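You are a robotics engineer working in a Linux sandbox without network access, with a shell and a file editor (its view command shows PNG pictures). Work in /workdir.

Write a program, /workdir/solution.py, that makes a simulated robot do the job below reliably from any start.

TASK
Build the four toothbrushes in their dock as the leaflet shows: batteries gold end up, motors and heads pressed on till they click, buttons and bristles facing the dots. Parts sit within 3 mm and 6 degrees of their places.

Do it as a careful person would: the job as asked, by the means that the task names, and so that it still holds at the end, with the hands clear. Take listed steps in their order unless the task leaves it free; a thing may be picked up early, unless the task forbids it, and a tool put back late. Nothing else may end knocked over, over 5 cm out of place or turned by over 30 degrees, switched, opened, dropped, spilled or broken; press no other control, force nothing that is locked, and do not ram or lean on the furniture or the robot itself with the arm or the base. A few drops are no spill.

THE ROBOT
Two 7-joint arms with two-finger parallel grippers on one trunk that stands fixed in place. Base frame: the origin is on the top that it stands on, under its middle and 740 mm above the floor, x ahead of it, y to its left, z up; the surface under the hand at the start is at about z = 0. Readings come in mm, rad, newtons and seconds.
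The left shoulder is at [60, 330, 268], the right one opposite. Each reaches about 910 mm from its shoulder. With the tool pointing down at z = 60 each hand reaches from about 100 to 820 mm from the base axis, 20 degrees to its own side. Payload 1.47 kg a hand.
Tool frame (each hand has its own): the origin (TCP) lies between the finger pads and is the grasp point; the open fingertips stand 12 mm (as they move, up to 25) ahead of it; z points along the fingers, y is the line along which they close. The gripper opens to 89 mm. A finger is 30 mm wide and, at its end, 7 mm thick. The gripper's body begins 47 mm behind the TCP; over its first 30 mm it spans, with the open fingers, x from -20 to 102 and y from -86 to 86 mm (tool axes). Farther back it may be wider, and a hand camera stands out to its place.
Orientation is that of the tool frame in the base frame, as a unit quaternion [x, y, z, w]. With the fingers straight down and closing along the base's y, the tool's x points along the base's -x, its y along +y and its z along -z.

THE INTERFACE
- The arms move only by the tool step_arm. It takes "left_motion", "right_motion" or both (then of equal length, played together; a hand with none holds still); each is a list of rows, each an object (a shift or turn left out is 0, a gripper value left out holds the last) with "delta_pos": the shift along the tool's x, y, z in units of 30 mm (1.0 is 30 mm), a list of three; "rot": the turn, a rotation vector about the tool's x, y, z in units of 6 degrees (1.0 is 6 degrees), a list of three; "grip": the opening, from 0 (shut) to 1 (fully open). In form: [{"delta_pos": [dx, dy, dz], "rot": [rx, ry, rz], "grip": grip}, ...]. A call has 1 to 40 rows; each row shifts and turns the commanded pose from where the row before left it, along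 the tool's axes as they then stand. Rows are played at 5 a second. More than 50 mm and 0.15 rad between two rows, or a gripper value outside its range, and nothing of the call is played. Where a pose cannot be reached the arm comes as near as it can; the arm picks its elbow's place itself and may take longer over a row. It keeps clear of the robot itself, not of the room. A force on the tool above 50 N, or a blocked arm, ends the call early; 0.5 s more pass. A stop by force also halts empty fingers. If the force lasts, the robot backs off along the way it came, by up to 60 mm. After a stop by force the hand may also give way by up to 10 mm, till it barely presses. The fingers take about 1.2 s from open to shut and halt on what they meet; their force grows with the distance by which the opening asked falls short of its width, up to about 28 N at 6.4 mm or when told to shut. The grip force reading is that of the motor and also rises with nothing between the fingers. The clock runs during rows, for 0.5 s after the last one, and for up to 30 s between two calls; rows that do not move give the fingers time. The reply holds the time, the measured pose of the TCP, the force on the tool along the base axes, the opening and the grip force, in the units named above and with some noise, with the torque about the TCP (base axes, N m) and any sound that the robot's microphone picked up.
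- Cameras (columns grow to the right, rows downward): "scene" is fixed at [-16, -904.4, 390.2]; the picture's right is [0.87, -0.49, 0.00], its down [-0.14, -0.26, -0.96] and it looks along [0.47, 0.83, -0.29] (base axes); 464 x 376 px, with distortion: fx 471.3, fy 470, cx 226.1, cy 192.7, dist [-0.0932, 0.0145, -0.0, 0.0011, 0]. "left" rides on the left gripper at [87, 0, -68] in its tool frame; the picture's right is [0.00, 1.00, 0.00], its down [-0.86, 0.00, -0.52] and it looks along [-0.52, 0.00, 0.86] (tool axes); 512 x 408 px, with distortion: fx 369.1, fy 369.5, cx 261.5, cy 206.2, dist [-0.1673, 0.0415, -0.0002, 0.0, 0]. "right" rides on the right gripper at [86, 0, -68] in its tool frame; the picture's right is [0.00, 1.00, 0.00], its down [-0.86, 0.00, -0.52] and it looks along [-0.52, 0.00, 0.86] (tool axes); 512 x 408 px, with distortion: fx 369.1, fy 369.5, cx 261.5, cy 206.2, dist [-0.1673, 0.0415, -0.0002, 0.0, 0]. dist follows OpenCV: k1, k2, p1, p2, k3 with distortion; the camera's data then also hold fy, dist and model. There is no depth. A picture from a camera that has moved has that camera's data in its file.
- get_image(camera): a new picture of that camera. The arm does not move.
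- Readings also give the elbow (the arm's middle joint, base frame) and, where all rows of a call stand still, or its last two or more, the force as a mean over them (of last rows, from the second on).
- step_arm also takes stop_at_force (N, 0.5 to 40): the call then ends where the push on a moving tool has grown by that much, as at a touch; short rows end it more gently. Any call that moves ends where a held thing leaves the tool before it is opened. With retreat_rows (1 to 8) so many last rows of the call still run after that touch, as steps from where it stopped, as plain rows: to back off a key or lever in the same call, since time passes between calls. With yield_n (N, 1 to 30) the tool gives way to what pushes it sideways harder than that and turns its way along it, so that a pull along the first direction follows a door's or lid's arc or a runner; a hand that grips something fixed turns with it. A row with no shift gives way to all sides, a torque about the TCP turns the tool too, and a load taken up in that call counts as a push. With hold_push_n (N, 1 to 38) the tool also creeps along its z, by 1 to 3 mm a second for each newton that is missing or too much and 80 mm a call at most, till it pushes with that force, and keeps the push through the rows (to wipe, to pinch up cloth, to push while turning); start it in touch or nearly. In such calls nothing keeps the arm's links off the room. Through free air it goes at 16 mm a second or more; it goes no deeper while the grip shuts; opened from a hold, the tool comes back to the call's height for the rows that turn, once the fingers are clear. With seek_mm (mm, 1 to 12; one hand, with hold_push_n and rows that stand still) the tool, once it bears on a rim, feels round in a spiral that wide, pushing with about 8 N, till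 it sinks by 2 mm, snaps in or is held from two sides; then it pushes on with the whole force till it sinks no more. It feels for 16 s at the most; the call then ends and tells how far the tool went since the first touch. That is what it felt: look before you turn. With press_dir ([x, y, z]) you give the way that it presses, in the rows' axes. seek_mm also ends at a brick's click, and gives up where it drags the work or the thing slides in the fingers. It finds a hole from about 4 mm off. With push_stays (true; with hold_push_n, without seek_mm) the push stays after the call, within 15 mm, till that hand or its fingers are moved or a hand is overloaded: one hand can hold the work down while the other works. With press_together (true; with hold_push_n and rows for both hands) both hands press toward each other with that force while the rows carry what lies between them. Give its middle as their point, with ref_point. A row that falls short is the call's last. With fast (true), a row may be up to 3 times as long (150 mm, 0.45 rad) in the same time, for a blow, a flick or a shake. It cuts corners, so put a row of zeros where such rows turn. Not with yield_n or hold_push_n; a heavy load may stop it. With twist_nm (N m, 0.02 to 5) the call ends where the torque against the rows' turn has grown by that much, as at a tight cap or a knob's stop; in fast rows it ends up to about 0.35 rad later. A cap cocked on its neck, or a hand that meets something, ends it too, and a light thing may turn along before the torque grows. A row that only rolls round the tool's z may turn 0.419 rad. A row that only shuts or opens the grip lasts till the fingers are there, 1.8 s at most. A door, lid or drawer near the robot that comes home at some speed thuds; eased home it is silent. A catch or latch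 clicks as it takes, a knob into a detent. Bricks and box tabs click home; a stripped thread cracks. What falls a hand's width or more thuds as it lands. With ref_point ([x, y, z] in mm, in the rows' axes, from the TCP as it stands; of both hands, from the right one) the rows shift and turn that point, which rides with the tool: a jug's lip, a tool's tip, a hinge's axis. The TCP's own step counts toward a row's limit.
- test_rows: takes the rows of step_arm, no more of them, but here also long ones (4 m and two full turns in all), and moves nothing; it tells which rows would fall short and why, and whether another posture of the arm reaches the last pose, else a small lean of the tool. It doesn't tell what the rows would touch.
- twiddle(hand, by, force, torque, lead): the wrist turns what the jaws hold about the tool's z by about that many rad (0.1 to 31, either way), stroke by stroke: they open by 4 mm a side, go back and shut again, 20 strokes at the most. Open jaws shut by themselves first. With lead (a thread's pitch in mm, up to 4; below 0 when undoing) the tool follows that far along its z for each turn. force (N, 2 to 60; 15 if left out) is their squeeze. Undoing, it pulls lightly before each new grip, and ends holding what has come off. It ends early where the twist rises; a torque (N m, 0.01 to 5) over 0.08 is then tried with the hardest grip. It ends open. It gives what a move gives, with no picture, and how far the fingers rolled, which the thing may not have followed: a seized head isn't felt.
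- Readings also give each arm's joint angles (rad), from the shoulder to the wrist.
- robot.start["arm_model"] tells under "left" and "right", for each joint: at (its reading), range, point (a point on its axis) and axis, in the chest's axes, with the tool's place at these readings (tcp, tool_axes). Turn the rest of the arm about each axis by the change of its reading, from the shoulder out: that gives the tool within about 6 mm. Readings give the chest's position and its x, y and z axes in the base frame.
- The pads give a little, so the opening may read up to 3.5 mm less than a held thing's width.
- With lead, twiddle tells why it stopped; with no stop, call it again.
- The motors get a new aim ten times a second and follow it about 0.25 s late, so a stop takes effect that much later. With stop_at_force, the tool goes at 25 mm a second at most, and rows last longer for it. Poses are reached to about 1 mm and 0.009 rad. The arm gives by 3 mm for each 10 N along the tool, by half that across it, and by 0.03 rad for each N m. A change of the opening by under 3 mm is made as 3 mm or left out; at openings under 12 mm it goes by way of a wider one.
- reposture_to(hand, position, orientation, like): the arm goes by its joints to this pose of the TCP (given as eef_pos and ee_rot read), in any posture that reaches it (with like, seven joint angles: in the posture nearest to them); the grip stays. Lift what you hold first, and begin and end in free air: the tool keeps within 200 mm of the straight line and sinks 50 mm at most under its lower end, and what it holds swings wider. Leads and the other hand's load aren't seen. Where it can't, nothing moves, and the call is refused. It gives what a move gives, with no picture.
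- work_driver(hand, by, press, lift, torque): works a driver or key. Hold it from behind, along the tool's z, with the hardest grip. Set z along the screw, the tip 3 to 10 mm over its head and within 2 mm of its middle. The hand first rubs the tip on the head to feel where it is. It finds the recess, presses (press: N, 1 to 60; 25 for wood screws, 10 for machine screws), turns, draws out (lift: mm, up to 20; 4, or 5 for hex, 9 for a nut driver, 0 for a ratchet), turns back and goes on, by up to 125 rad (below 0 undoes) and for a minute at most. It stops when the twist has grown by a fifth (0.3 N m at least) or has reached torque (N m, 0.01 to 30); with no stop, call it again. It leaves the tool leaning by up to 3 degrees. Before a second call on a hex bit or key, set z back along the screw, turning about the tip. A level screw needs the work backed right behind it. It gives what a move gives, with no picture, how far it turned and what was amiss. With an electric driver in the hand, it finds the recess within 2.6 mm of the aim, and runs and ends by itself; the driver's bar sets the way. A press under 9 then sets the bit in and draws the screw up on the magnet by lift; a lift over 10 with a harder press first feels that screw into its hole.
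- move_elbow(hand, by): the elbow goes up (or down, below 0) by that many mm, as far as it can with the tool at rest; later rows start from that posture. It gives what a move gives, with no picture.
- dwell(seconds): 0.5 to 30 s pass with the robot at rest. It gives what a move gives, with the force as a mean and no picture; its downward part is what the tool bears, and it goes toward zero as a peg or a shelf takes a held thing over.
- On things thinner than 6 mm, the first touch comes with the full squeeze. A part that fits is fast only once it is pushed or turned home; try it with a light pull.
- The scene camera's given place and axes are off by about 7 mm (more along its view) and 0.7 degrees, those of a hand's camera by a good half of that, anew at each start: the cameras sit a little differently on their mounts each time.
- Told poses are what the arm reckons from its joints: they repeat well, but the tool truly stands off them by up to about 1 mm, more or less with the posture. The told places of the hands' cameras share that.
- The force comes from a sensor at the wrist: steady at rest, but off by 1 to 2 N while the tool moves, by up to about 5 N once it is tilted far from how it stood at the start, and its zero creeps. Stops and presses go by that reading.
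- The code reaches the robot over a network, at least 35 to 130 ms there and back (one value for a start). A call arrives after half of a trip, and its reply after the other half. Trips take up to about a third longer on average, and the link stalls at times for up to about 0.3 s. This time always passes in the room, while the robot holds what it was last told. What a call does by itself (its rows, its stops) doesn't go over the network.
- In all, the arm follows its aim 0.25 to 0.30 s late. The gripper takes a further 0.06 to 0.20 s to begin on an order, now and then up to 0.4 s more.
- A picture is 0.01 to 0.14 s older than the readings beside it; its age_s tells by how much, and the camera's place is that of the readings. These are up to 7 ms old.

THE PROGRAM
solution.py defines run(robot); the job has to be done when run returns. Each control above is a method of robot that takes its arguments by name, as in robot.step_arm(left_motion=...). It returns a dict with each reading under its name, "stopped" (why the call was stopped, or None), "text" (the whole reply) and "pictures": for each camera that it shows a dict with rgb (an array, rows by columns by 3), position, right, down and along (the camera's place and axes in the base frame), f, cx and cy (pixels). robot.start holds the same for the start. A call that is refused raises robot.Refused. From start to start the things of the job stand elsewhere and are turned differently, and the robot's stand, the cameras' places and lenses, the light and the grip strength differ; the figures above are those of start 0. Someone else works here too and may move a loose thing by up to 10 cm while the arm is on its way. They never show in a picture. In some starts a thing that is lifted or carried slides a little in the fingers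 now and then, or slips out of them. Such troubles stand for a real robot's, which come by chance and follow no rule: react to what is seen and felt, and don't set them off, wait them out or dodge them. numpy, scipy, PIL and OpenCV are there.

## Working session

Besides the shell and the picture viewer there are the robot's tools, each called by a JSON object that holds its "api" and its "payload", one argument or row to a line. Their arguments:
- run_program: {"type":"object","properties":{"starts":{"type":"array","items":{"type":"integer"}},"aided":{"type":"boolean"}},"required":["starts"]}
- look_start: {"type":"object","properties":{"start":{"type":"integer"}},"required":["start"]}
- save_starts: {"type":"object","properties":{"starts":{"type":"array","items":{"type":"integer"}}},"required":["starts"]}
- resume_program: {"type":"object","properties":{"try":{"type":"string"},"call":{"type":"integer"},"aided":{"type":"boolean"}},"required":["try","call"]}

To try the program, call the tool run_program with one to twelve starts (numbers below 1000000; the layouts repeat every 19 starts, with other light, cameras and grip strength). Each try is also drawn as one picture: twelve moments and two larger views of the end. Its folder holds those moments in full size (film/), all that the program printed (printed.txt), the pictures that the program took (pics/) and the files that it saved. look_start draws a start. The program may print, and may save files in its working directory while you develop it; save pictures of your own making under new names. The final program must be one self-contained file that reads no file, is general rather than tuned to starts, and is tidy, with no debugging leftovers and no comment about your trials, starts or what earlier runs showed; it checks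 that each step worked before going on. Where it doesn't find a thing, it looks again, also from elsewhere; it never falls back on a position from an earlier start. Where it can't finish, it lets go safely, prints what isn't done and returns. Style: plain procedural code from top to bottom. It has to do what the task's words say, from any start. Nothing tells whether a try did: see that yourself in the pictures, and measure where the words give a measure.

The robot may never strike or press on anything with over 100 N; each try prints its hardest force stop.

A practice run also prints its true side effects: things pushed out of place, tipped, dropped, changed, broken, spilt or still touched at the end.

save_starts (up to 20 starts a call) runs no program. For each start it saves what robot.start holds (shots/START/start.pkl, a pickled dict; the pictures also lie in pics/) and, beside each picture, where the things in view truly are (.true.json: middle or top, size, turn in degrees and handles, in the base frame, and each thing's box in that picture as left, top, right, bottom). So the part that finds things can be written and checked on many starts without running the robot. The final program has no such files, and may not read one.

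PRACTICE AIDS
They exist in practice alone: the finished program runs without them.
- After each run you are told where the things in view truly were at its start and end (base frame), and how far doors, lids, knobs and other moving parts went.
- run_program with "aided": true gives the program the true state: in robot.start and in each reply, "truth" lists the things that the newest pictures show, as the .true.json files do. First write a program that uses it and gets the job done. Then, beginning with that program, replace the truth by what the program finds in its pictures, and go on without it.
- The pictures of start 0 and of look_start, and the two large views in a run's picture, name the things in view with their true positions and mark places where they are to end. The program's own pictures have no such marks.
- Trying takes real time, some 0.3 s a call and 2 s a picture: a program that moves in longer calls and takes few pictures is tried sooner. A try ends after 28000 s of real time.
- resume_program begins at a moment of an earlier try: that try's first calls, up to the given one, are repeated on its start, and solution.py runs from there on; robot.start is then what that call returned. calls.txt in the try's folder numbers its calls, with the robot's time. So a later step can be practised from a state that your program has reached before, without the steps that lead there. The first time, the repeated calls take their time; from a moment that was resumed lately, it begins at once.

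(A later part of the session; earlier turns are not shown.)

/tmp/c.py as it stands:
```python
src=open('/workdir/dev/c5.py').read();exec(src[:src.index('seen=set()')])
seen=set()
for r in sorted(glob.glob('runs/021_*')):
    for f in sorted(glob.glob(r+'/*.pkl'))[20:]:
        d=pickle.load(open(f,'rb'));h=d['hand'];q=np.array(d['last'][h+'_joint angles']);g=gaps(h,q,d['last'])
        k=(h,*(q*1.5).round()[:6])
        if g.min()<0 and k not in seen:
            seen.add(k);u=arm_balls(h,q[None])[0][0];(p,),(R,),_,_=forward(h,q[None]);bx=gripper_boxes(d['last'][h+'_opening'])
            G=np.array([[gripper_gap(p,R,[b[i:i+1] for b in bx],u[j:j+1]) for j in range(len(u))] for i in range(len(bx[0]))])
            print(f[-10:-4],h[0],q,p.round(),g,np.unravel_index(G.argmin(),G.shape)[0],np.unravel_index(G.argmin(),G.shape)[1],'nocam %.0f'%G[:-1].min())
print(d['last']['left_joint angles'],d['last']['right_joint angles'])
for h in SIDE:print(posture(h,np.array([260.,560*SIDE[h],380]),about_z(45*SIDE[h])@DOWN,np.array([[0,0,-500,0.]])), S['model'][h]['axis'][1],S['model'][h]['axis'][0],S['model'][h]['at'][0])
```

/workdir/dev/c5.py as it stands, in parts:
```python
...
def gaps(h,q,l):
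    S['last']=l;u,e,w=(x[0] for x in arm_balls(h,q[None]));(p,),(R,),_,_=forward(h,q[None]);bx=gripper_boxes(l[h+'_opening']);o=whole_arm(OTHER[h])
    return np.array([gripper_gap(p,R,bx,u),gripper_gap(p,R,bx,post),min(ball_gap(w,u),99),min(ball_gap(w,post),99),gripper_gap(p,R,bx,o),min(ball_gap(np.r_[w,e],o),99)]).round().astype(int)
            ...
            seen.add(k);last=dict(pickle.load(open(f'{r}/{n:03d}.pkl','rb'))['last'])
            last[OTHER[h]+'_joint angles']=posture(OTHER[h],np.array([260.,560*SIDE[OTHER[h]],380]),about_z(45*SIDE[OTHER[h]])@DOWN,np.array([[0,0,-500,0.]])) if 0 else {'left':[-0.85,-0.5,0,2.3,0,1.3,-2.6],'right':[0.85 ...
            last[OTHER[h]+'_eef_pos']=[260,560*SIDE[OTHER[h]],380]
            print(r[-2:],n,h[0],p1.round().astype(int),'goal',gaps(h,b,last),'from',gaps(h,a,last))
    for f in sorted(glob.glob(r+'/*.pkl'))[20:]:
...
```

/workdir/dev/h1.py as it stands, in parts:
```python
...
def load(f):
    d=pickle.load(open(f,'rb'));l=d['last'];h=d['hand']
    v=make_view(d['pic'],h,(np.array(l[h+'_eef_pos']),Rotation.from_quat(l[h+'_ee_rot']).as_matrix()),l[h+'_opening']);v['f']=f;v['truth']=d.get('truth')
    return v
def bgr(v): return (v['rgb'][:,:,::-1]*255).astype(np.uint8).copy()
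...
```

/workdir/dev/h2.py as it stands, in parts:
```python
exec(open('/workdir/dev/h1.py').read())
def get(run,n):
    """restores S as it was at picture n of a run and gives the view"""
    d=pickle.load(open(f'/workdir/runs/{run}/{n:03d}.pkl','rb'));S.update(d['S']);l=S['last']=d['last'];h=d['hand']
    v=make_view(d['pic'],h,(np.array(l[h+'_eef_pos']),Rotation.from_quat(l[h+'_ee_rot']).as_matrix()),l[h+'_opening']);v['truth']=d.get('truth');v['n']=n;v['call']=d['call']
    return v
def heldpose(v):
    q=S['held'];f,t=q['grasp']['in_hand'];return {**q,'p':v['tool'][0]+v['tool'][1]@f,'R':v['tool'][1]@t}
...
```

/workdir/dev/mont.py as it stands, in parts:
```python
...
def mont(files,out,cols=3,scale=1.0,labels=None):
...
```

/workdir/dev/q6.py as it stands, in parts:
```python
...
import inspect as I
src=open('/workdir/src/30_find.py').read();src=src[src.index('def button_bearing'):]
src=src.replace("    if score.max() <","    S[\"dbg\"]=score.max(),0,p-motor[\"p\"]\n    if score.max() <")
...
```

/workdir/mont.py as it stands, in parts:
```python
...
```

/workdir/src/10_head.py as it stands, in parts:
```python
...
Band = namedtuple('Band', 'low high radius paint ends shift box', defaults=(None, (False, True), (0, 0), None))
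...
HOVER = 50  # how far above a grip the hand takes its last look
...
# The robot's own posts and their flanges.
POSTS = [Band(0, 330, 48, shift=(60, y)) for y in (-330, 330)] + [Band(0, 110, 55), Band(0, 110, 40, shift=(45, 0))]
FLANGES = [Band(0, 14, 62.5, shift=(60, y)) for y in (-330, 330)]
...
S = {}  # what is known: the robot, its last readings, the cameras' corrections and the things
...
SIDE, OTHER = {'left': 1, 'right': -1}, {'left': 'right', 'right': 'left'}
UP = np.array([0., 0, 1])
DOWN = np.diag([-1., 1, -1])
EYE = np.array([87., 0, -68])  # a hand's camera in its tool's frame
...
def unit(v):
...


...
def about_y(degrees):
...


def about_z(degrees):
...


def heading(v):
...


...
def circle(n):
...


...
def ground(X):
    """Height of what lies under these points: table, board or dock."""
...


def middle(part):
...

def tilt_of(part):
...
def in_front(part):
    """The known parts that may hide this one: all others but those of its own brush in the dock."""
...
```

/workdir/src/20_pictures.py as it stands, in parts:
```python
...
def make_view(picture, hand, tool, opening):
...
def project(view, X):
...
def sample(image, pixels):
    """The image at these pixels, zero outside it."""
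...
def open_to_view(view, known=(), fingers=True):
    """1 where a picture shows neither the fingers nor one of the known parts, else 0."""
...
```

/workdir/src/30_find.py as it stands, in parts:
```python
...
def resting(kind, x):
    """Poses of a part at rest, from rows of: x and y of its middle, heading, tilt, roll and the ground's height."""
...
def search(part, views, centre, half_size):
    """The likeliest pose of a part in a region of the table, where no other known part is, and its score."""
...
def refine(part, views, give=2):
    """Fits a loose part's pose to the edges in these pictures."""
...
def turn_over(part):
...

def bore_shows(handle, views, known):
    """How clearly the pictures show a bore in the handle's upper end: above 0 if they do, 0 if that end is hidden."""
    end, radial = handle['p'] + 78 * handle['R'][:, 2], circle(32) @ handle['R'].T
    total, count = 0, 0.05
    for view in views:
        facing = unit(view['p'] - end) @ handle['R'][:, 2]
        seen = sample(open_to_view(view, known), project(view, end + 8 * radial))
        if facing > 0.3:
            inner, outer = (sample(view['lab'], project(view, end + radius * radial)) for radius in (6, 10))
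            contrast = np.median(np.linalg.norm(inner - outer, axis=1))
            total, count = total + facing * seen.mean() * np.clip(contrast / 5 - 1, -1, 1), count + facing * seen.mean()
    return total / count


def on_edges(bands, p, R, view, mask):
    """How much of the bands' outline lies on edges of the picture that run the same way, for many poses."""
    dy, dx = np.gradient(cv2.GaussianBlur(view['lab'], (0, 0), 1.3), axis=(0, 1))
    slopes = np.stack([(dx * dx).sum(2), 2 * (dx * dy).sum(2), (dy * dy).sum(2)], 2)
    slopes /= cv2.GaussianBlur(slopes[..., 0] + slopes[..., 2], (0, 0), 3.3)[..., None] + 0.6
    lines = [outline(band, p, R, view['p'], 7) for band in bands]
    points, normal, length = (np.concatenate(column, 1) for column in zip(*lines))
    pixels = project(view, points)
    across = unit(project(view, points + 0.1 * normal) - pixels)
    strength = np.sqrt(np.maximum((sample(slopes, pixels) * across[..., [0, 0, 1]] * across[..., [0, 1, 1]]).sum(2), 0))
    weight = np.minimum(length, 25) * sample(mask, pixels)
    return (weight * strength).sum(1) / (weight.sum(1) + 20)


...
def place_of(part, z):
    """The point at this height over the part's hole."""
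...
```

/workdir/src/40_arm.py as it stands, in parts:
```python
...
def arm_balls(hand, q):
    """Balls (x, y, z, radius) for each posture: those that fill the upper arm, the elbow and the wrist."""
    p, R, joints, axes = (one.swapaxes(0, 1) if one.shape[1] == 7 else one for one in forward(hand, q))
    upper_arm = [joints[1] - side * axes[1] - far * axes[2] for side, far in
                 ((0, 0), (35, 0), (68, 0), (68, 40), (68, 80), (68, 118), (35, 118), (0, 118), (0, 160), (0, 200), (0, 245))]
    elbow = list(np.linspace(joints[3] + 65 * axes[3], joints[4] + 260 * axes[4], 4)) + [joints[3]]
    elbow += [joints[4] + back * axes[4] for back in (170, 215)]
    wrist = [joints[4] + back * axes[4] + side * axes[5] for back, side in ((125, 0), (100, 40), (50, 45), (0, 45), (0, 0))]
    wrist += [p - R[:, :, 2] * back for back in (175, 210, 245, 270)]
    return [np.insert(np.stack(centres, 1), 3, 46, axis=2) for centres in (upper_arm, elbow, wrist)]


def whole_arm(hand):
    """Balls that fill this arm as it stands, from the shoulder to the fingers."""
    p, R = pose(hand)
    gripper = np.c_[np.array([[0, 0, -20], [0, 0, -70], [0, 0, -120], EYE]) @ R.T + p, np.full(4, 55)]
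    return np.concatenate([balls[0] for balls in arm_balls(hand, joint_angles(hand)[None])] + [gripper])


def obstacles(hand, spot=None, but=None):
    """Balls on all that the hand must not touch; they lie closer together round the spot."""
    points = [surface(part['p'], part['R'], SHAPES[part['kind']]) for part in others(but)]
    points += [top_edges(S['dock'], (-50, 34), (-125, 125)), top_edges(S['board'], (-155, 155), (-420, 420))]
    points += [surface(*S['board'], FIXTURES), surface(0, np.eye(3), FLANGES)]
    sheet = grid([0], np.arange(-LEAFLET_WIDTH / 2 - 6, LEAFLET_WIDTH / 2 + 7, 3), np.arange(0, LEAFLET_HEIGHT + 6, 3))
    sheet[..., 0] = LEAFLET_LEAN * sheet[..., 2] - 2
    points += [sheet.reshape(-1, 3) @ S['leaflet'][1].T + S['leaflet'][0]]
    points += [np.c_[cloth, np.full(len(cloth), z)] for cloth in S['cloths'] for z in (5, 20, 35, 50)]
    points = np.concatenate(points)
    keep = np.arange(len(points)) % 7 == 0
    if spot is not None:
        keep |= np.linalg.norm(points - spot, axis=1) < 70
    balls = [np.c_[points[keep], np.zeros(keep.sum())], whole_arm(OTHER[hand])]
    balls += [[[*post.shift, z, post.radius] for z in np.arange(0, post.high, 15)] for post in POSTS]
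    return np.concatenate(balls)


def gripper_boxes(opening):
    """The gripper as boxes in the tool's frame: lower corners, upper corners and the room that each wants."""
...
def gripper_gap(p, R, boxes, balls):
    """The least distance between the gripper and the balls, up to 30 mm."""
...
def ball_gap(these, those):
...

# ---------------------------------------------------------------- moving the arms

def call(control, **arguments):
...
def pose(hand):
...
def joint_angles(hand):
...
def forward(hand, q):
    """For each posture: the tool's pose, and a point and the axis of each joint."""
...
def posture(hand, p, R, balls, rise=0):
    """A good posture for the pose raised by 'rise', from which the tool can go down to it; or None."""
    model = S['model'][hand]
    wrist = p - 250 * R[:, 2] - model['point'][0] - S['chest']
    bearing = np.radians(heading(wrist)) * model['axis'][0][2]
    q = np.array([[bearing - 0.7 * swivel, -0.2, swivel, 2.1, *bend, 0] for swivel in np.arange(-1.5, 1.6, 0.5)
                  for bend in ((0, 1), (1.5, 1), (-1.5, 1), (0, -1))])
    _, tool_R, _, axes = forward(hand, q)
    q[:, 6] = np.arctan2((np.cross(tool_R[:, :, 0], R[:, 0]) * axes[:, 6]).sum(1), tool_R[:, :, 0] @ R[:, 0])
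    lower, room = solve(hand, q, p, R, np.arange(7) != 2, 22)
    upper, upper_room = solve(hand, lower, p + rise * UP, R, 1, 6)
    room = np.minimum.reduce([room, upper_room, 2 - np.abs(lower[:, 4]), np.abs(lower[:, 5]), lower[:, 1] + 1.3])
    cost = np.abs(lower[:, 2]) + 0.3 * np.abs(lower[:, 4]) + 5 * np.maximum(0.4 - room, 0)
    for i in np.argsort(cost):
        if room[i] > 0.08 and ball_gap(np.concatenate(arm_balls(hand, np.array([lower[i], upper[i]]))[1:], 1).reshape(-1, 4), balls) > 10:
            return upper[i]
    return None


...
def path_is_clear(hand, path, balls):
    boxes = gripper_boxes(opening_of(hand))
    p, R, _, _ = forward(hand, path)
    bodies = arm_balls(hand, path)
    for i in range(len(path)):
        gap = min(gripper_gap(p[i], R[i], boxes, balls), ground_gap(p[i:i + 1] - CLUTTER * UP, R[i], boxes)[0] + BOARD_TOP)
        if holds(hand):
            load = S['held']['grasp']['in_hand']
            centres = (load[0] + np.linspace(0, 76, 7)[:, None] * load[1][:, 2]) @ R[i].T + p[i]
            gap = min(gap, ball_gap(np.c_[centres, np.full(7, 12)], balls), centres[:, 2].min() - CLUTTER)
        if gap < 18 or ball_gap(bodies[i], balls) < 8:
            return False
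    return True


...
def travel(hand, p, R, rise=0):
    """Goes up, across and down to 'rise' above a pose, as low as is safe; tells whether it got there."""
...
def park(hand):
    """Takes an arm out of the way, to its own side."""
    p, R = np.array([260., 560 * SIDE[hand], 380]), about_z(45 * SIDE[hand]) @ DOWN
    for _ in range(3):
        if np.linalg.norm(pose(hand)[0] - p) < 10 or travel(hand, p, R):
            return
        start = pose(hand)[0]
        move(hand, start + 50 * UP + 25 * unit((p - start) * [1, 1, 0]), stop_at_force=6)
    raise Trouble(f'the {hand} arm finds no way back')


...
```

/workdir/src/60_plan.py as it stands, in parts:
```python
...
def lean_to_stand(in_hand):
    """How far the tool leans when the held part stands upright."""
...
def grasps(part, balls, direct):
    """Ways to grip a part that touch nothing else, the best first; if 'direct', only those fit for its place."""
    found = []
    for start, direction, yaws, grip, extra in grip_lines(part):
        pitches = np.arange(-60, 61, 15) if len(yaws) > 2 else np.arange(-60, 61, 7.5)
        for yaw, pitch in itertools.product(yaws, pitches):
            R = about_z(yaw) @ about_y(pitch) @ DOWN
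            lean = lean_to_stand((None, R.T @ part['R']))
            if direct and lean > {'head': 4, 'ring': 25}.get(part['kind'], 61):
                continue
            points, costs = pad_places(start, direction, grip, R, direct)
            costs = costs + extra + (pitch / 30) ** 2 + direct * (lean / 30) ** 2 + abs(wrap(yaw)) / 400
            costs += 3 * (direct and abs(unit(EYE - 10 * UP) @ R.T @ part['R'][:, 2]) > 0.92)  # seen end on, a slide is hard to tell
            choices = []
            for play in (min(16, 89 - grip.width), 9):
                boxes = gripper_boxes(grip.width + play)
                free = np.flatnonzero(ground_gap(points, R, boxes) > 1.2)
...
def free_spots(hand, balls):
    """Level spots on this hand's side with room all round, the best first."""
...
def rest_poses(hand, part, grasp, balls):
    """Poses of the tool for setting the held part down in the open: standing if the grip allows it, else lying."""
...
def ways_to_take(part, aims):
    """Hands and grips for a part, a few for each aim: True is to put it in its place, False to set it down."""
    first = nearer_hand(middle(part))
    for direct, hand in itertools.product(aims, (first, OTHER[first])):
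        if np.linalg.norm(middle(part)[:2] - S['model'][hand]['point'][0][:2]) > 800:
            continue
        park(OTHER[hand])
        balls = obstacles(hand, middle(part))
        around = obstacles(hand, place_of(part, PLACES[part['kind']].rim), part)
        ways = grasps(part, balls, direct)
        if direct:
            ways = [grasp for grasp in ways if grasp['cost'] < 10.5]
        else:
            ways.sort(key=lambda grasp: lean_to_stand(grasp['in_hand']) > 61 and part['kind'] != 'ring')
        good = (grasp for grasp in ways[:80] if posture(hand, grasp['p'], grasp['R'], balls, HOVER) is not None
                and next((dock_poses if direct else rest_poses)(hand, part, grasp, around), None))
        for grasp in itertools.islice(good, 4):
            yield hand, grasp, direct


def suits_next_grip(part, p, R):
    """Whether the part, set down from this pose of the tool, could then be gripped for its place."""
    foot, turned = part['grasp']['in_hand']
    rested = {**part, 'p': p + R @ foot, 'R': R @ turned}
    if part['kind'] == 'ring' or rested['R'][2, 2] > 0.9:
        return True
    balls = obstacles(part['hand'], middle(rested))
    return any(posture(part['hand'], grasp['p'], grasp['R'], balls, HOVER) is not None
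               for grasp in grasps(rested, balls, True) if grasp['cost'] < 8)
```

```bash
cd /workdir; export OMP_NUM_THREADS=1; python3 - <<'E'
s=open('src/40_arm.py').read()
s=s.replace("""    p, R, joints, axes = (one.swapaxes(0, 1) if one.shape[1] == 7 else one for one in forward(hand, q))
""","""    p, R, joints, axes = forward(hand, q)
    joints, axes = joints.swapaxes(0, 1), axes.swapaxes(0, 1)
    axes[::2] *= SIDE[hand]
""")
open('src/40_arm.py','w').write(s)
s=open('dev/c5.py').read()
s=s.replace("{'left':[-0.85,-0.5,0,2.3,0,1.3,-2.6],'right':[0.85,-0.5,0,2.3,0,1.3,2.6]}[OTHER[h]]","[-1.65,-0.69,0.5,2.1,0.31,1.66,2.71]")
s=s.replace("            print(r[-2:],n","            if min(gaps(h,b,last)[[0,1,4]].min(),gaps(h,a,last)[[0,1,4]].min())<30 or min(gaps(h,b,last).min(),gaps(h,a,last).min())<30 or np.hypot(p1[0]-60,abs(p1[1])-330)<200:print(r[-2:],n")
open('dev/c5.py','w').write(s)
E
python3 dev/c5.py; python3 /tmp/c.py
```

```text
58 17 r [299 169 205] goal [ 30  30  99  91  30 -19] from [30 30 99 99 30 38]
58 135 r [312 100 240] goal [30 30 99 99 30  1] from [30 30 99 99 30 99]
58 175 l [ 190 -279  135] goal [30 30 99 90 30  5] from [30 30 99 99 30 99]
61 44 l [ 294 -159  205] goal [ 30  30  99  99  30 -30] from [30 30 99 99 30 67]
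61 51 l [ 285 -183  205] goal [ 30  30  99  99  30 -12] from [30 30 99 99 30 59]
61 51 l [ 275 -251  191] goal [30 30 99 80 30  3] from [30 30 99 99 30 18]
61 79 l [ 299 -236  213] goal [ 30  30  99  99  30 -24] from [ 30  30  99  99  30 -28]
62 5 l [244 -74 205] goal [ 30  30  99  99  30 -22] from [ 30  30  99  99  30 -15]
62 216 l [ 106 -219  135] goal [30 23 99 73 30 35] from [30 30 99 99 30 99]
62 235 r [  66 -233  240] goal [30 30 99 99 30 99] from [30 30 99 99 30 99]
62 241 r [  46 -230  321] goal [30 27 99 99 30 99] from [30 30 99 99 30 99]
62 241 r [  67 -238  170] goal [30 27 93 87 30 99] from [30 30 99 99 30 99]
63 138 l [181 227 135] goal [-12  24  51  63  30  99] from [30 30 99 99 30 99]
63 143 l [183 227 170] goal [30 30 70 88 30 99] from [-1 30 77 95 30 99]
63 304 r [295 110 287] goal [30 30 99 99 30 23] from [30 30 99 99 30 99]
67 16 r [248  19 205] goal [30 30 99 99 30  4] from [30 30 99 99 30 99]
67 48 l [ 245 -111  205] goal [ 30  30  99  99  30 -17] from [30 30 99 99 30 40]
67 155 r [ 130 -442  135] goal [30 30 76 80 30 99] from [30 30 99 99 30 99]
67 175 r [ 131 -396  135] goal [12 30 50 71 30 99] from [30 30 99 99 30 99]
67 178 r [ 127 -403  169] goal [22 24 84 88 30 99] from [30 28 98 95 30 99]
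67 178 r [ 133 -396  135] goal [10 22 50 68 30 99] from [30 29 96 93 30 99]
75 81 l [130 204 170] goal [-47  27  17  74  30  99] from [30 30 92 99 30 99]
75 90 l [100 204 264] goal [ 6 30 99 99 30 99] from [30 24 99 99 30 99]
75 90 l [ 88 207 229] goal [-28  30  99  99  30  99] from [30 30 99 99 30 99]
75 96 r [134 256 135] goal [ 30  21  99  65 -21 -24] from [30 30 99 99 30 99]
75 112 l [ 73 220 240] goal [ 4 30 99 99 30 99] from [29 30 99 99 30 99]
75 115 l [ 33 242 306] goal [29 27 99 99 30 99] from [-12 -12  91  99  30  99]
75 115 l [125 209 345] goal [30 30 99 99 30 99] from [-12 -12  91  99  30  99]
75 121 l [ 65 249 228] goal [ -8 -10  78  99  30  99] from [-12 -11  91  99  30  99]
75 121 l [124 209 345] goal [30 30 99 99 30 99] from [-12 -11  91  99  30  99]
75 137 l [ 86 207 232] goal [-29  30  99  99  30  99] from [30 30 99 99 30 99]
75 182 r [ -25 -206  260] goal [25 30 99 99 30 99] from [30 30 99 99 30 99]
75 182 r [ -38 -405  319] goal [-18  30  93  99  30  99] from [-35  30  92  99  30  99]
accepted, least:
[[  3  13  30  30  30  30  30  30  30  30]
 [  7  23  24  25  25  27  27  28  28  28]
 [  7  26  27  27  28  37  39  39  40  44]
 [ 15  29  31  31  32  33  34  35  36  37]
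 [ 30  30  30  30  30  30  30  30  30  30]
 [-28  19  28  31  41  48  51  54  59  65]]
61/066 l [ 1.13 -0.01  0.09  2.17 -0.51  0.9  -1.62] [294. -99. 213.] [30 30 99 99 30 -4] 0 0 nocam 30
[-1.604, -0.672, 0.475, 2.107, 0.291, 1.648, 2.728] [1.059, 0.15, -0.058, 1.735, 0.096, 1.316, -2.171]
[-1.65 -0.69  0.5   2.1   0.31  1.66  2.71] [0.6377, 0.7703, 0.0] [0.0, 0.0, -1.0] 0.6915
[-1.65 -0.69  0.5   2.1   0.31  1.66  2.71] [-0.8409, 0.5411, 0.0] [0.0, 0.0, 1.0] 0.99903
```

```bash
cd /workdir; export OMP_NUM_THREADS=1; cat > dev/q13.py <<'E'
exec(open('/workdir/dev/h1.py').read())
ims=[]
for s in map(int,sys.argv[1:]):
    st=pickle.load(open(f'/workdir/shots/{s}/start.pkl','rb'));S.update(model=st['arm_model'],chest=np.array(st['chest position']),mount={'left':np.zeros(6),'right':np.zeros(6)},last=st)
    v=make_view(st['pictures']['scene'],'right',pose('right'),89);im=cv2.resize(bgr(v),None,fx=1.25,fy=1.25)
    for h in SIDE:
      for b in whole_arm(h):
        u=project(v,b[:3]);r=np.linalg.norm(project(v,b[:3]+b[3]*unit(np.cross(b[:3]-v['p'],UP)))-u)
        cv2.circle(im,tuple((u*1.25).astype(int).tolist()),int(r*1.25),(0,160,0),1)
    ims.append(im)
mont(ims,'v/a.png',2,1,['']*len(ims))
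for P in([260,560,380],[400,640,380],[360,680,380],[300,720,400]):
    q=posture('left',np.array(P,float),about_z(45)@DOWN,np.array([[0,0,-500,0.]]));print(P,q,forward('left',q[None])[2][0,3])
E
python3 dev/q13.py 0 3
```

```text
[260, 560, 380] [-1.65 -0.69  0.5   2.11  0.31  1.66  2.71] [ 96.94 182.05 523.79]Traceback (most recent call last):
  File "/workdir/dev/q13.py", line 13, in <module>
    q=posture('left',np.array(P,float),about_z(45)@DOWN,np.array([[0,0,-500,0.]]));print(P,q,forward('left',q[None])[2][0,3])
                                                                                                            ~^^^^^^
TypeError: 'NoneType' object is not subscriptable
```

View /workdir/v/a.png

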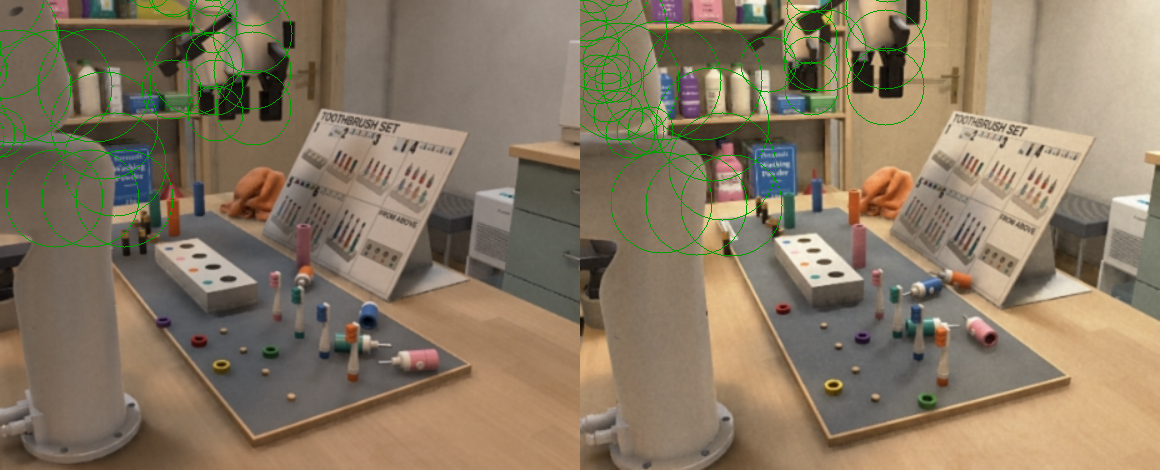

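```bash
cd /workdir; export OMP_NUM_THREADS=1; python3 - <<'E'
s=open('src/40_arm.py').read()
s=s.replace("""    joints, axes = joints.swapaxes(0, 1), axes.swapaxes(0, 1)
    axes[::2] *= SIDE[hand]
""","""    joints, axes = joints.swapaxes(0, 1), axes.swapaxes(0, 1) * SIDE[hand]
""")
open('src/40_arm.py','w').write(s)
s=open('dev/q13.py').read()
s=s.replace("about_z(45)@DOWN","about_z(90)@DOWN")
open('dev/q13.py','w').write(s)
E
python3 dev/c5.py | grep -v "^75 1[123]"; python3 /tmp/c.py | head -n -3; python3 dev/q13.py 0
```

```text
58 17 r [299 169 205] goal [30 30 99 99 30 22] from [30 30 99 99 30 80]
58 135 r [312 100 240] goal [30 30 99 99 30  1] from [30 30 99 99 30 99]
58 175 l [ 190 -279  135] goal [30 30 99 90  2 15] from [30 30 99 99 30 99]
61 44 l [ 294 -159  205] goal [30 30 99 99 30 23] from [30 30 99 99 30 99]
61 51 l [ 285 -183  205] goal [30 30 99 99 24 13] from [30 30 99 99 30 99]
61 51 l [ 275 -251  191] goal [ 30  30  99  80 -18 -12] from [30 30 99 99  7  2]
61 79 l [ 299 -236  213] goal [30 30 99 99 -1 12] from [30 30 99 99 23 23]
62 5 l [244 -74 205] goal [ 30  30  99  99  30 -14] from [30 30 99 99 30 47]
62 216 l [ 106 -219  135] goal [ 30  23  99  73 -10  -9] from [30 30 99 99 30 99]
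62 235 r [  66 -233  240] goal [-9 30 99 99 30 99] from [30 30 99 99 30 99]
62 241 r [  46 -230  321] goal [30 27 99 99 30 99] from [12 30 99 99 30 99]
62 241 r [  67 -238  170] goal [-1 27 62 87 30 99] from [30 30 99 99 30 99]
63 138 l [181 227 135] goal [-12  24  51  63  30  99] from [30 30 99 99 30 99]
63 143 l [183 227 170] goal [30 30 70 88 30 99] from [-1 30 77 95 30 99]
63 304 r [295 110 287] goal [30 30 99 99 30 23] from [30 30 99 99 30 99]
67 16 r [248  19 205] goal [30 30 99 99 30 19] from [30 30 99 99 30 99]
67 48 l [ 245 -111  205] goal [30 30 99 99 30 -2] from [30 30 99 99 30 99]
67 155 r [ 130 -442  135] goal [ 0 30 57 55 30 99] from [30 30 91 99 30 99]
67 175 r [ 131 -396  135] goal [30 30 83 89 30 99] from [30 30 99 99 30 99]
67 178 r [ 127 -403  169] goal [30 24 90 88 30 99] from [30 28 97 95 30 99]
67 178 r [ 133 -396  135] goal [30 22 83 88 30 99] from [30 29 96 93 30 99]
75 81 l [130 204 170] goal [-47  27  17  74  30  99] from [30 30 92 99 30 99]
75 90 l [100 204 264] goal [ 6 30 99 99 30 99] from [30 24 99 99 30 99]
75 90 l [ 88 207 229] goal [-28  30  99  99  30  99] from [30 30 99 99 30 99]
75 96 r [134 256 135] goal [ 30  21  99  65 -21 -12] from [30 30 99 99 30 99]
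75 182 r [ -25 -206  260] goal [30 30 99 99 30 99] from [30 30 99 99 30 99]
75 182 r [ -38 -405  319] goal [30 30 99 99 30 99] from [30 30 99 99 30 99]
accepted, least:
[[ 3 14 23 26 27 30 30 30 30 30]
 [ 7 23 24 25 25 27 27 28 28 28]
 [17 26 27 27 30 39 39 40 44 47]
 [17 29 31 32 33 34 35 36 37 42]
 [ 0 30 30 30 30 30 30 30 30 30]
 [ 8 28 36 44 50 53 58 66 68 73]]
[260, 560, 380] [-0.85 -0.56 -0.    2.12  0.    1.59 -2.43] [-13.82 245.15 543.82]
[400, 640, 380] [-0.74 -0.05  0.    1.66  0.    1.53 -2.31] [ 88.6  356.07 563.28]
[360, 680, 380] [-0.86 -0.04 -0.    1.65  0.    1.53 -2.43] [ 85.75 360.06 563.16]
[300, 720, 400] [-1.02 -0.04  0.    1.59  0.    1.59 -2.59] [ 81.39 364.82 562.99]
```

```bash
cd /workdir; export OMP_NUM_THREADS=1; python3 - <<'E'
s=open('src/40_arm.py').read()
s=s.replace('''    """Balls that fill this arm as it stands, from the shoulder to the fingers."""
    p, R = pose(hand)
    gripper = np.c_[np.array([[0, 0, -20], [0, 0, -70], [0, 0, -120], EYE]) @ R.T + p, np.full(4, 55)]
    return np.concatenate([balls[0] for balls in arm_balls(hand, joint_angles(hand)[None])] + [gripper])
''','''    """Balls round this arm as it stands, from the shoulder to the fingers, with room to spare."""
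    p, R = pose(hand)
    gripper = np.c_[np.array([[0, 0, -20], [0, 0, -70], [0, 0, -120], EYE]) @ R.T + p, np.full(4, 55)]
    return np.concatenate([balls[0] for balls in arm_balls(hand, joint_angles(hand)[None])] + [gripper]) + [0, 0, 0, 18]
''')
s=s.replace("""    balls += [[[*post.shift, z, post.radius] for z in np.arange(0, post.high, 15)] for post in POSTS]
""","""    balls += [[[*post.shift, z, post.radius + 10 * (z > 100)] for z in np.arange(0, post.high, 15)] for post in POSTS]
""")
s=s.replace('''# ---------------------------------------------------------------- moving the arms
''','''def arm_is_clear(hand, q, balls):
    """Whether, in all these postures, the arm keeps clear of the balls and the hand clear of its own upper arm."""
    boxes = gripper_boxes(60)
    return all(ball_gap(np.r_[elbow, wrist], balls) > 8 and ball_gap(wrist, upper_arm) > 20 and gripper_gap(p, R, boxes, upper_arm) > 20
               for p, R, upper_arm, elbow, wrist in zip(*forward(hand, q)[:2], *arm_balls(hand, q)))


# ---------------------------------------------------------------- moving the arms
''')
s=s.replace("""ball_gap(np.concatenate(arm_balls(hand, np.array([lower[i], upper[i]]))[1:], 1).reshape(-1, 4), balls) > 10:""","""arm_is_clear(hand, np.array([lower[i], upper[i]]), balls):""")
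s=s.replace("""    bodies = arm_balls(hand, path)
""","").replace("""        if gap < 18 or ball_gap(bodies[i], balls) < 8:
            return False
    return True
""","""        if gap < 15:
            return False
    return arm_is_clear(hand, path, balls)
""")
s=s.replace("p, R = np.array([260., 560 * SIDE[hand], 380]), about_z(45 * SIDE[hand]) @ DOWN","p, R = np.array([370., 640 * SIDE[hand], 380]), about_z(90 * SIDE[hand]) @ DOWN")
open('src/40_arm.py','w').write(s)
s=open('src/10_head.py').read()
s=s.replace("Band(0, 330, 48, shift=(60, y))","Band(0, 280, 48, shift=(60, y))")
open('src/10_head.py','w').write(s)
s=open('src/60_plan.py').read()
s=s.replace("{'head': 4, 'ring': 25}","{'head': 4, 'ring': 46}").replace("itertools.islice(good, 4)","itertools.islice(good, 8)")
open('src/60_plan.py','w').write(s)
E
cat > dev/g3.py <<'E'
exec(open('/workdir/dev/h1.py').read())
st=pickle.load(open('/workdir/shots/0/start.pkl','rb'))
def park(h):pass
class Go(Exception):pass
def swing(h,q):raise Go(q)
def lift(*a):pass
def setq(h,q):
    p,R,_,_=forward(h,q[None]);S['last'].update({h+'_joint angles':q,h+'_eef_pos':p[0],h+'_ee_rot':Rotation.from_matrix(R[0]).as_quat()})
def parked():
    for h in SIDE:setq(h,posture(h,np.array([370.,640*SIDE[h],380]),about_z(90*SIDE[h])@DOWN,np.array([[0,0,-500,0.]])))
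def world(dock):
    S.update(dock=(np.array([*dock,48.]),np.eye(3)),board=(np.array([dock[0]+32,dock[1],12.]),np.eye(3)),cloths=[],leaflet=(np.array([dock[0]+232.,dock[1],0]),np.eye(3)),parts=[],held=None,model=st['arm_model'],chest=np.array(st['chest position']),last=dict(st));parked()
def first_way(q,aims=(True,False)):
    for n,(h,g,d) in enumerate(ways_to_take(q,aims)):
        S['last'][h+'_opening']=g['opening']
        try:travel(h,g['p'],g['R'],HOVER)
        except Go as e:return n,h,g,d,e.args[0]
def mk(kind,x,y,yaw,tilt,hole=1):
    p,R=resting(kind,np.array([[x,y,yaw,tilt,0,ground(np.array([x,y,0.]))]],float));return dict(kind=kind,colour='x',hole=hole,state='loose',setbacks=0,p=p[0],R=R[0])
if __name__=='__main__' and len(sys.argv)>1:
  world((280,20));kind,tilt=sys.argv[1],int(sys.argv[2])
  for x,y in ((131,-394),(66,-241),(126,-257),(140,-330),(60,-420),(20,-240),(128,-206),(90,-150),(180,-330),(180,-221)):
    out=[];t0=time.time()
    for yaw in (range(0,360 if kind!='ring' else 180,45) if tilt else [0]):
        q=mk(kind,x,y,yaw,tilt);S['parts']=[q];w=first_way(q)
        out.append('NONE' if w is None else f"{w[0]}{w[1][0]}{'D' if w[3] else 'r'}{lean_to_stand(w[2]['in_hand']):.0f}")
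    print(x,y,'%.0fs'%(time.time()-t0),*out,flush=True)
E
(python3 dev/g3.py ring 0; python3 dev/g3.py battery 0;python3 dev/g3.py ring 90) > /tmp/o1 & python3 dev/g3.py battery 90; wait; paste - - - - - < /tmp/o1
```

```text
131 -394 10s 0rr60 0rr150 0rr120 0rr120 0rr120 0rD30 0rr60 0rr45
66 -241 9s 0rr30 0rD45 0rr60 0rD45 0rr90 0rr120 0rr120 0rr128
126 -257 10s 0rr60 0rr60 0rr60 0rD45 0rr120 0rr120 0rr120 0rr30
140 -330 15s 0rr30 NONE NONE NONE 0rr150 NONE NONE NONE
60 -420 8s 0rr30 0rr128 0rr120 0rr128 0rr30 0rD45 0rD30 0rD30
20 -240 7s 0rr128 0rD52 0rD52 0rD30 0rD52 0rr128 0rr120 0rr120
128 -206 10s 0rr60 0rr68 0rr60 0rD60 2rr112 0rr112 0rr112 0rr128
90 -150 7s 0rD37 0rD37 0rr82 0rr75 0rD37 0rr105 0rr97 2rr37
180 -330 8s 0rD60 0rD60 0rr37 0rr120 0rr112 0rr120 0rr37 0rD60
180 -221 7s 1rD60 0rD60 0rr60 0rr38 0rr112 0rr105 0rr105 0rD60
131 -394 1s 0rD30	66 -241 1s 0rD30	126 -257 1s 0rD30	140 -330 7s NONE	60 -420 1s 0rD30
20 -240 1s 0rD30	128 -206 1s 0rD30	90 -150 1s 0rD15	180 -330 1s 2rD30	180 -221 1s 0rD15
131 -394 5s 0rD30	66 -241 6s 0rD30	126 -257 5s 0rD30	140 -330 6s 0rD30	60 -420 5s 0rD30
20 -240 5s 0rD30	128 -206 3s 0rD15	90 -150 3s 0rD15	180 -330 4s 0rD30	180 -221 3s 0rD15
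131 -394 5s 0rr60 0rr90 0rr90 0rr128	66 -241 5s 0rr90 0rr60 0rr60 0rr90	126 -257 4s 0rr60 0rr60 0rr90 0rr90	140 -330 5s 0rr52 0rr90 0rr90 NONE	60 -420 5s 0rr90 0rr90 0rr120 0rr90
20 -240 4s 0rr90 0rr90 0rr60 0rr60	128 -206 4s 0rr68 0rr90 0rr90 0rr90	90 -150 3s 0rr75 0rr75 0rr82 0rr75	180 -330 4s 0rr68 0rr60 0rr90 0rr120	180 -221 4s 0rr68 0rr75 0rr90 0rr90
```

```bash
cd /workdir; export OMP_NUM_THREADS=1; sed -n 336,341p runs/021_start63/log.txt | cut -c1-200; cat > /tmp/d.py <<'E'
import sys;sys.argv=['']
exec(open('/workdir/dev/g3.py').read())
exec(open('/workdir/dev/h2.py').read().split('\n',1)[1])
v=get('021_start63',170);q=S['held'];h=q['hand'];g=q['grasp'];print(pose(h)[0],joint_angles(h))
balls=obstacles(h);print(free_spots(h,balls))
for p,R in itertools.islice(rest_poses(h,q,g,balls),16):
    f,t=g['in_hand'];rested={**q,'p':p+R@f,'R':R@t};b=obstacles(h,middle(rested))
    G=grasps(rested,b,True)
    try:r=travel(h,p,R,HOVER)
    except Go:r=True
    print(p.round(),heading((R@t)[:,2]).round(),round(tilt_of(rested)),suits_next_grip(q,p,R),[round(x['cost'],1) for x in G[:3]],r)
E
python3 /tmp/d.py
```

```text
[1257|169]  pick gold battery -> False left in_hand [30.1  0.  15.6] axis [-55.2  -0.   15.3] cost 1.6 R(yaw 166.6 pitch -15.0) op 13.7
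[1257|169]  > set_down gold battery
[1259|170]   fit_held gold battery view -> None d [ 0.  -0.3  0. ] foot [30.1  0.  15.6] T[ 2.5 -0.8  0.8] tilt 90 yaw -104.0 vs 91
[1264|170]     stop [178.3, 230.8, 28.9] [1.2, -0.8, 0.4]  []
[1266|170]   let_go gold battery loose -> None [202.6 224.9   6. ] tilt 90.5
[1266|170]  > inspect gold battery
[178.5 230.8  78.3] [ 0.24 -0.79  0.44  3.07  0.42  1.11  0.04]
[array([421.36, 179.99,  12.  ]), array([441.36,  99.99,  12.  ]), array([401.36, 259.99,  12.  ]), array([441.36, 319.99,  12.  ])]
[422. 180.  42.] -0.0 90 False [np.float64(8.5), np.float64(8.6), np.float64(8.5)] True
[421. 180.  42.] 180.0 90 False [np.float64(13.1), np.float64(11.9), np.float64(14.5)] True
[421. 181.  42.] 90.0 90 False [np.float64(8.7), np.float64(8.8), np.float64(8.7)] True
[421. 179.  42.] -90.0 90 False [np.float64(8.8), np.float64(8.7), np.float64(8.9)] True
[422. 180.  42.] -45.0 90 False [np.float64(8.8), np.float64(8.6), np.float64(8.7)] True
[421. 180.  42.] 135.0 90 False [np.float64(9.0), np.float64(8.9), np.float64(8.8)] True
[421. 180.  42.] -135.0 90 False [] True
[441. 100.  42.] 180.0 90 False [] True
[441. 101.  42.] 90.0 90 False [np.float64(8.7), np.float64(8.7), np.float64(8.9)] True
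[441.  99.  42.] -90.0 90 False [np.float64(8.9), np.float64(8.7), np.float64(9.0)] True
[442. 100.  42.] 45.0 90 False [np.float64(8.6), np.float64(8.9), np.float64(8.8)] True
[442. 100.  42.] -45.0 90 False [np.float64(8.6), np.float64(9.0), np.float64(8.8)] True
[441. 100.  42.] 135.0 90 False [np.float64(10.2), np.float64(12.3), np.float64(13.0)] True
[441. 100.  42.] -135.0 90 False [np.float64(11.6)] True
[402. 260.  42.] -0.0 90 False [np.float64(8.5), np.float64(8.5), np.float64(8.5)] True
[401. 260.  42.] 180.0 90 False [np.float64(9.1), np.float64(9.0), np.float64(9.1)] True
```

```bash
cd /workdir; python3 - <<'E'
s=open('src/60_plan.py').read()
s=s.replace("""               for grasp in grasps(rested, balls, True) if grasp['cost'] < 8)""","""               for grasp in grasps(rested, balls, False) if grasp['cost'] < 8 and lean_to_stand(grasp['in_hand']) < 50)""")
s=s.replace("could then be gripped for its place.","could then be gripped so as to stand it up.")
open('src/60_plan.py','w').write(s)
E
grep -n -E "orange handle|bore_shows" runs/021_start62/log.txt | cut -c1-185 | head -24; grep -n -B12 -m1 "would not go in" runs/021_start62/log.txt | cut -c1-150 | head -5
```

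```text
9:[116|26]   bore_shows blue handle (view,view,view) (gold battery,blue motor,yellow ring,blue head) -> 0.98 
10:[116|26]   bore_shows blue handle (view,view,view) (gold battery,blue motor,yellow ring,blue head) -> 0.00 
28:[160|33]   bore_shows pink handle (view,view,view) (blue handle,gold battery,blue motor,yellow ring) -> 0.98 
29:[160|33]   bore_shows pink handle (view,view,view) (blue handle,gold battery,blue motor,yellow ring) -> 0.00 
44:[201|37] > install orange handle
45:[201|37]  > inspect orange handle
46:[215|40]   refine orange handle (view,view,view) -> None score 0.65 mid [508.7 306.3  11.9] tilt 90 head 163 T[-0.7  0.7  0.1] tilt 90 yaw -107.0
47:[215|40]   bore_shows orange handle (view,view,view) (blue handle,gold battery,blue motor,yellow ring) -> 0.89 
48:[215|40]   bore_shows orange handle (view,view,view) (blue handle,gold battery,blue motor,yellow ring) -> 0.86 
49:[223|41]   refine orange handle (view) 1 -> None score 0.65 mid [509.1 305.9  11.6] tilt 89 head 163 T[-1.1  1.1  0.4] tilt 90 yaw -107.0
50:[223|41]   shows orange handle (view) -> 0.52 
52:[228|41]  pick orange handle -> True left in_hand [28.6  0.  54.1] axis [-40.2  -0.  -40.8] cost 6.9 R(yaw 163.3 pitch 45.0) op 24.3
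53:[228|41]  > insert orange handle
55:[240|42]   fit_held orange handle view -> None d [-0.  -0.1  0. ] foot [28.6  0.  54.1] T[-0.8  0.3 -0. ] tilt 179 yaw 80.0 vs 0
57:[240|42]   fit_target orange handle view -> ([280.1 -10.6   0. ],True) 
58:[243|43]   fit_held orange handle view -> None d [ 0.  -0.2  0. ] foot [28.6  0.  54.1] T[-1.1  0.4 -0.2] tilt 180 yaw 80.0 vs 0
59:[243|43]   fit_target orange handle view -> ([280.1 -10.6   0. ],True) 
61:[247|44]   fit_held orange handle view -> None d [ 0.  -0.3  0. ] foot [28.6  0.  54.1] T[-1.5 -0.2 -0.2] tilt 179 yaw 80.0 vs 0
66:[261|44]  let_go orange handle docked -> None [282.2 -10.1  20.4] tilt 0.2
68:[267|45]   seated orange handle [ 0.   0.  -1.3] 0.74 [1.]
69:[267|45]  is_seated orange handle -> True  T[-0.9  0.8  0. ] tilt 180 yaw 80.0
73:[279|48]   bore_shows teal handle (view,view,view) (blue handle,gold battery,blue motor,yellow ring) -> 0.98 
74:[279|48]   bore_shows teal handle (view,view,view) (blue handle,gold battery,blue motor,yellow ring) -> 0.00 
160-[523|76]     stop [277.3, -11.8, 151.0] [-0.2, 0.3, 0.6]  []
161-[526|76]     stop [279.4, -11.9, 150.9] [-0.2, 0.4, 0.1]  []
162-[529|76]     stop [279.1, -9.0, 150.9] [-0.2, 0.7, 0.5]  []
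163-[531|77]   fit_held gold battery view -> None d [-0.  -0.1 -0. ] foot [ 0.  0. 53.] T[-0.4  0.1  0.1] tilt 0 yaw -90.0 vs 1
164-[534|77]     stop [280.2, -11.3, 151.0] [-0.1, 0.4, 0.2]  []
```

```bash
cd /workdir; export OMP_NUM_THREADS=1; grep -h -B1 -A1 "bore_shows" runs/02[01]_*/log.txt | grep -A2 "refine.*tilt [1-9]" | cut -c1-60,90-150 | sed 's/(view.*->/->/' | head -30; cat > dev/q14.py <<'E'
exec(open('/workdir/dev/h2.py').read())
ims=[];L=[]
for a in sys.argv[2:]:
    r,n,k=a.split(':');r=glob.glob(f'/workdir/runs/*{r}')[-1].split('/')[-1]
    v=get(r,int(n));q=S['parts'][int(k)];im=cv2.resize(bgr(v),None,fx=2,fy=2,interpolation=cv2.INTER_CUBIC)
    u=(2*project(v,middle(q))).astype(int)
    ims.append(cv2.copyMakeBorder(im,300,300,300,300,0)[u[1]+300-150:u[1]+300+150,u[0]+300-150:u[0]+300+150]);L.append(a)
mont(ims,'v/a.png',int(sys.argv[1]),1,L)
E
python3 dev/q14.py 4 62:38:10 62:39:10 62:40:10 62:45:10 62:24:0 62:31:5 $(grep -m1 "refine orange handle" runs/021_start75/log.txt | sed -E 's/^\[[0-9]+\|([0-9]+).*/\1/' | awk '{print "75:"$1-2":10","75:"$1-1":10"}')
```

```text
[273|47]   refine teal handle -> None score tilt 90 head -8 T[ 1.   0.7 -0.6] tilt 90 yaw -98.0
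[273|47]   bore_shows teal handle -> 0.87 
[273|47]   bore_shows teal handle -> 0.32 
[286|48]   refine teal handle -> None score 0.68 mi head -8 T[ 1.1  1.  -0.3] tilt 90 yaw -98.0
--
[316|52]   refine teal handle -> None score tilt 90 head 0 T[ 0.6  0.5 -0.1] tilt 90 yaw -90.0
[316|52]   bore_shows teal handle -> 0.89 
[316|52]   bore_shows teal handle -> -0.12 
[323|53]   refine teal handle -> None score 0.68 mi head -0 T[-0.1  0.6 -0.1] tilt 90 yaw -90.0
--
[127|28]   refine blue handle -> None score tilt 0 head 0 T[-0.1  0.5  0. ] tilt 0 yaw -169.0
--
[194|36]   refine pink handle -> None score 0.52 45 head -0 T[-0.5  0.   0.2] tilt 45 yaw -64.0
[194|36]   bore_shows pink handle -> 0.90 
[194|36]   bore_shows pink handle -> 0.00 
[201|37]   refine pink handle -> None score 0.52 mi head -0 T[-0.8 -0.   0.2] tilt 45 yaw -64.0
--
[243|43]   refine orange handle -> None sco9] tilt 0 head 0 T[0.  0.3 0.1] tilt 0 yaw -175.0
--
[377|69]   refine teal handle -> None score tilt 90 head -86 T[ 0.1  1.  -0.3] tilt 90 yaw 4.0
[377|69]   bore_shows teal handle -> -0.04 
[377|69]   bore_shows teal handle -> 0.88 
[384|70]   refine teal handle -> None score 0.67 mi head 94 T[ 0.2  0.9 -0.1] tilt 90 yaw 4.0
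--
[525|82]   refine teal handle -> None score tilt 0 head 0 T[-0.9  0.1  0. ] tilt 0 yaw -29.0
--
[215|40]   refine orange handle -> None sco9] tilt 90 head 163 T[-0.7  0.7  0.1] tilt 90 yaw -107.0
[215|40]   bore_shows orange handle -> 0.89 
[215|40]   bore_shows orange handle -> 0.86 
[223|41]   refine orange handle -> None score 0.65 89 head 163 T[-1.1  1.1  0.4] tilt 90 yaw -107.0
```

View /workdir/v/a.png

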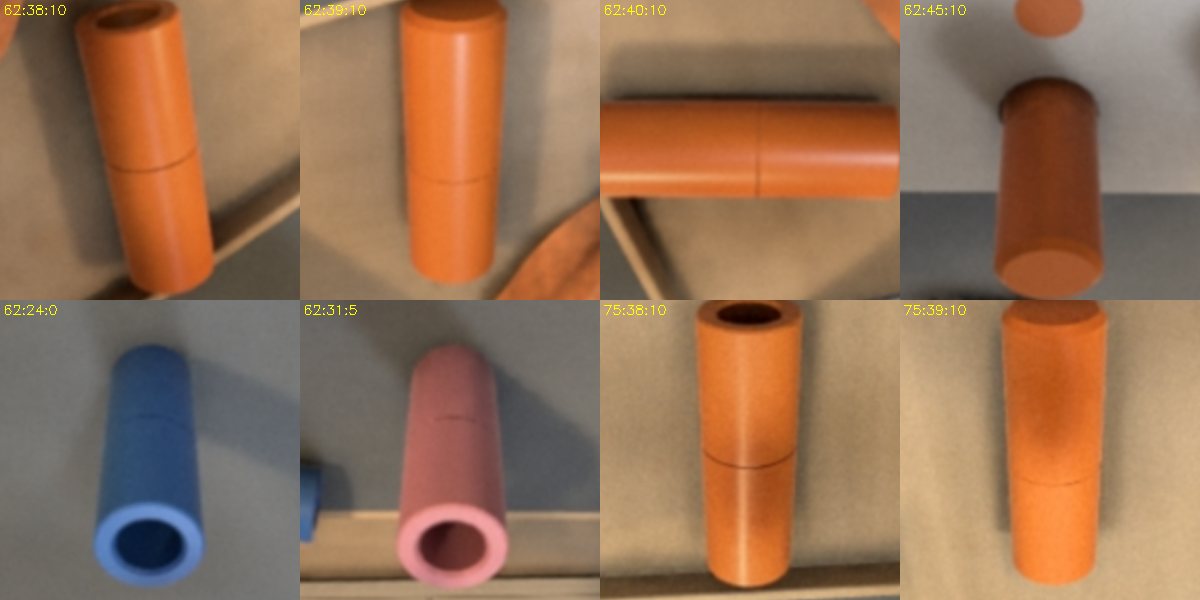

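```bash
cd /workdir; export OMP_NUM_THREADS=1; python3 - <<'E'
s=open('src/30_find.py').read()
a=s.index('def bore_shows');b=s.index('def on_edges')
s=s[:a]+'''def bore_shows(handle, views):
    """How clearly the pictures show a dark bore in the handle's upper end: above 0 if they do, 0 if that end is hidden."""
    end, radial = handle['p'] + 78 * handle['R'][:, 2], circle(32) @ handle['R'].T
    total, count = 0, 0.05
    for view in views:
        facing = unit(view['p'] - end) @ handle['R'][:, 2]
        seen = sample(open_to_view(view, in_front(handle)), project(view, end + 8 * radial)).mean()
        if facing > 0.3:
            inner, outer = (np.median(sample(view['lab'][..., 0], project(view, end + radius * radial))) for radius in (4, 10))
            total, count = total + facing * seen * (np.log((outer + 3) / (inner + 3)) - 0.13), count + facing * seen
    return total / count


'''+s[b:]
open('src/30_find.py','w').write(s)
E
cat > dev/s9.py <<'E'
exec(open('/workdir/dev/h2.py').read())
import re
st=[]
for r in sorted(glob.glob('runs/02[01]_*')):
    r=r[5:]
    for l in open(f'runs/{r}/log.txt'):
        m=re.match(r'\[\d+\|(\d+)\] +refine (\w+) handle \(view,view,view',l)
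        if m:
            n=int(m[1]);V=[get(r,k) for k in(n-2,n-1,n)];q=[q for q in S['parts'] if q['kind']=='handle' and q['colour']==m[2]][0]
            q.update(search(q,V,middle(q),(30,30)));refine(q,V)
            T=[t for v in V for t in v['truth'] if t['name']==m[2]+' brush handle'][0]
            tilt=T['tilt'];d=about_z(T['yaw']+90)@about_y(tilt)@UP
            if (q['R'][:,2]@d if tilt in(0,90) else q['R'][2,2])<0:turn_over(q)
            a=bore_shows(q,V);turn_over(q);b=bore_shows(q,V)
            if tilt:print(r[-2:],n,m[2],tilt,round(a,2),round(b,2))
            else:st.append((round(a,2),m[2][0]))
print([(float(a),b) for a,b in sorted(st)[:8]])
v=get('021_start62',45);q=S['parts'][10];q['p']=place_of(q,20);q['R']=np.eye(3);print(bore_shows(q,[v]))
E
python3 dev/s9.py
```

```text
65 47 teal 90 0.14 0.22
65 52 teal 90 0.18 -0.08
58 69 teal 90 0.21 -0.08
62 40 orange 90 0.08 0.14
75 40 orange 90 -0.05 0.91
[(1.01, 'p'), (1.03, 'p'), (1.07, 'o'), (1.07, 'o'), (1.1, 'p'), (1.12, 'p'), (1.14, 'o'), (1.15, 'o')]
-0.1696227621567098
```

```bash
cd /workdir; export OMP_NUM_THREADS=1; cat > /tmp/e.py <<'E'
exec(open('/workdir/dev/h2.py').read())
ims=[];L=[]
for r,n,c in(('020_start65',47,'teal'),('021_start62',40,'orange'),('021_start58',69,'teal'),('020_start65',52,'teal')):
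    V=[get(r,k) for k in(n-2,n-1,n)];q=[q for q in S['parts'] if q['kind']=='handle' and q['colour']==c][0]
    q.update(search(q,V,middle(q),(30,30)));refine(q,V)
    for _ in range(2):
        turn_over(q);end=q['p']+78*q['R'][:,2];v=max(V,key=lambda v:unit(v['p']-end)@q['R'][:,2])
        im=cv2.resize(bgr(v),None,fx=4,fy=4,interpolation=cv2.INTER_CUBIC)
        for rad in(4,10):
            for u in project(v,end+rad*circle(16)@q['R'].T):cv2.circle(im,tuple(((u+.5)*4).astype(int).tolist()),1,(255,255,255),-1)
        u=(4*project(v,end)).astype(int);ims.append(cv2.copyMakeBorder(im,300,300,300,300,0)[u[1]+300-90:u[1]+300+90,u[0]+300-140:u[0]+300+140]);L.append('%d %.2f %.2f'%(v['n'],unit(v['p']-end)@q['R'][:,2],bore_shows(q,V)))
mont(ims,'v/a.png',4,1,L)
E
python3 /tmp/e.py
```

```text
(no output)
```

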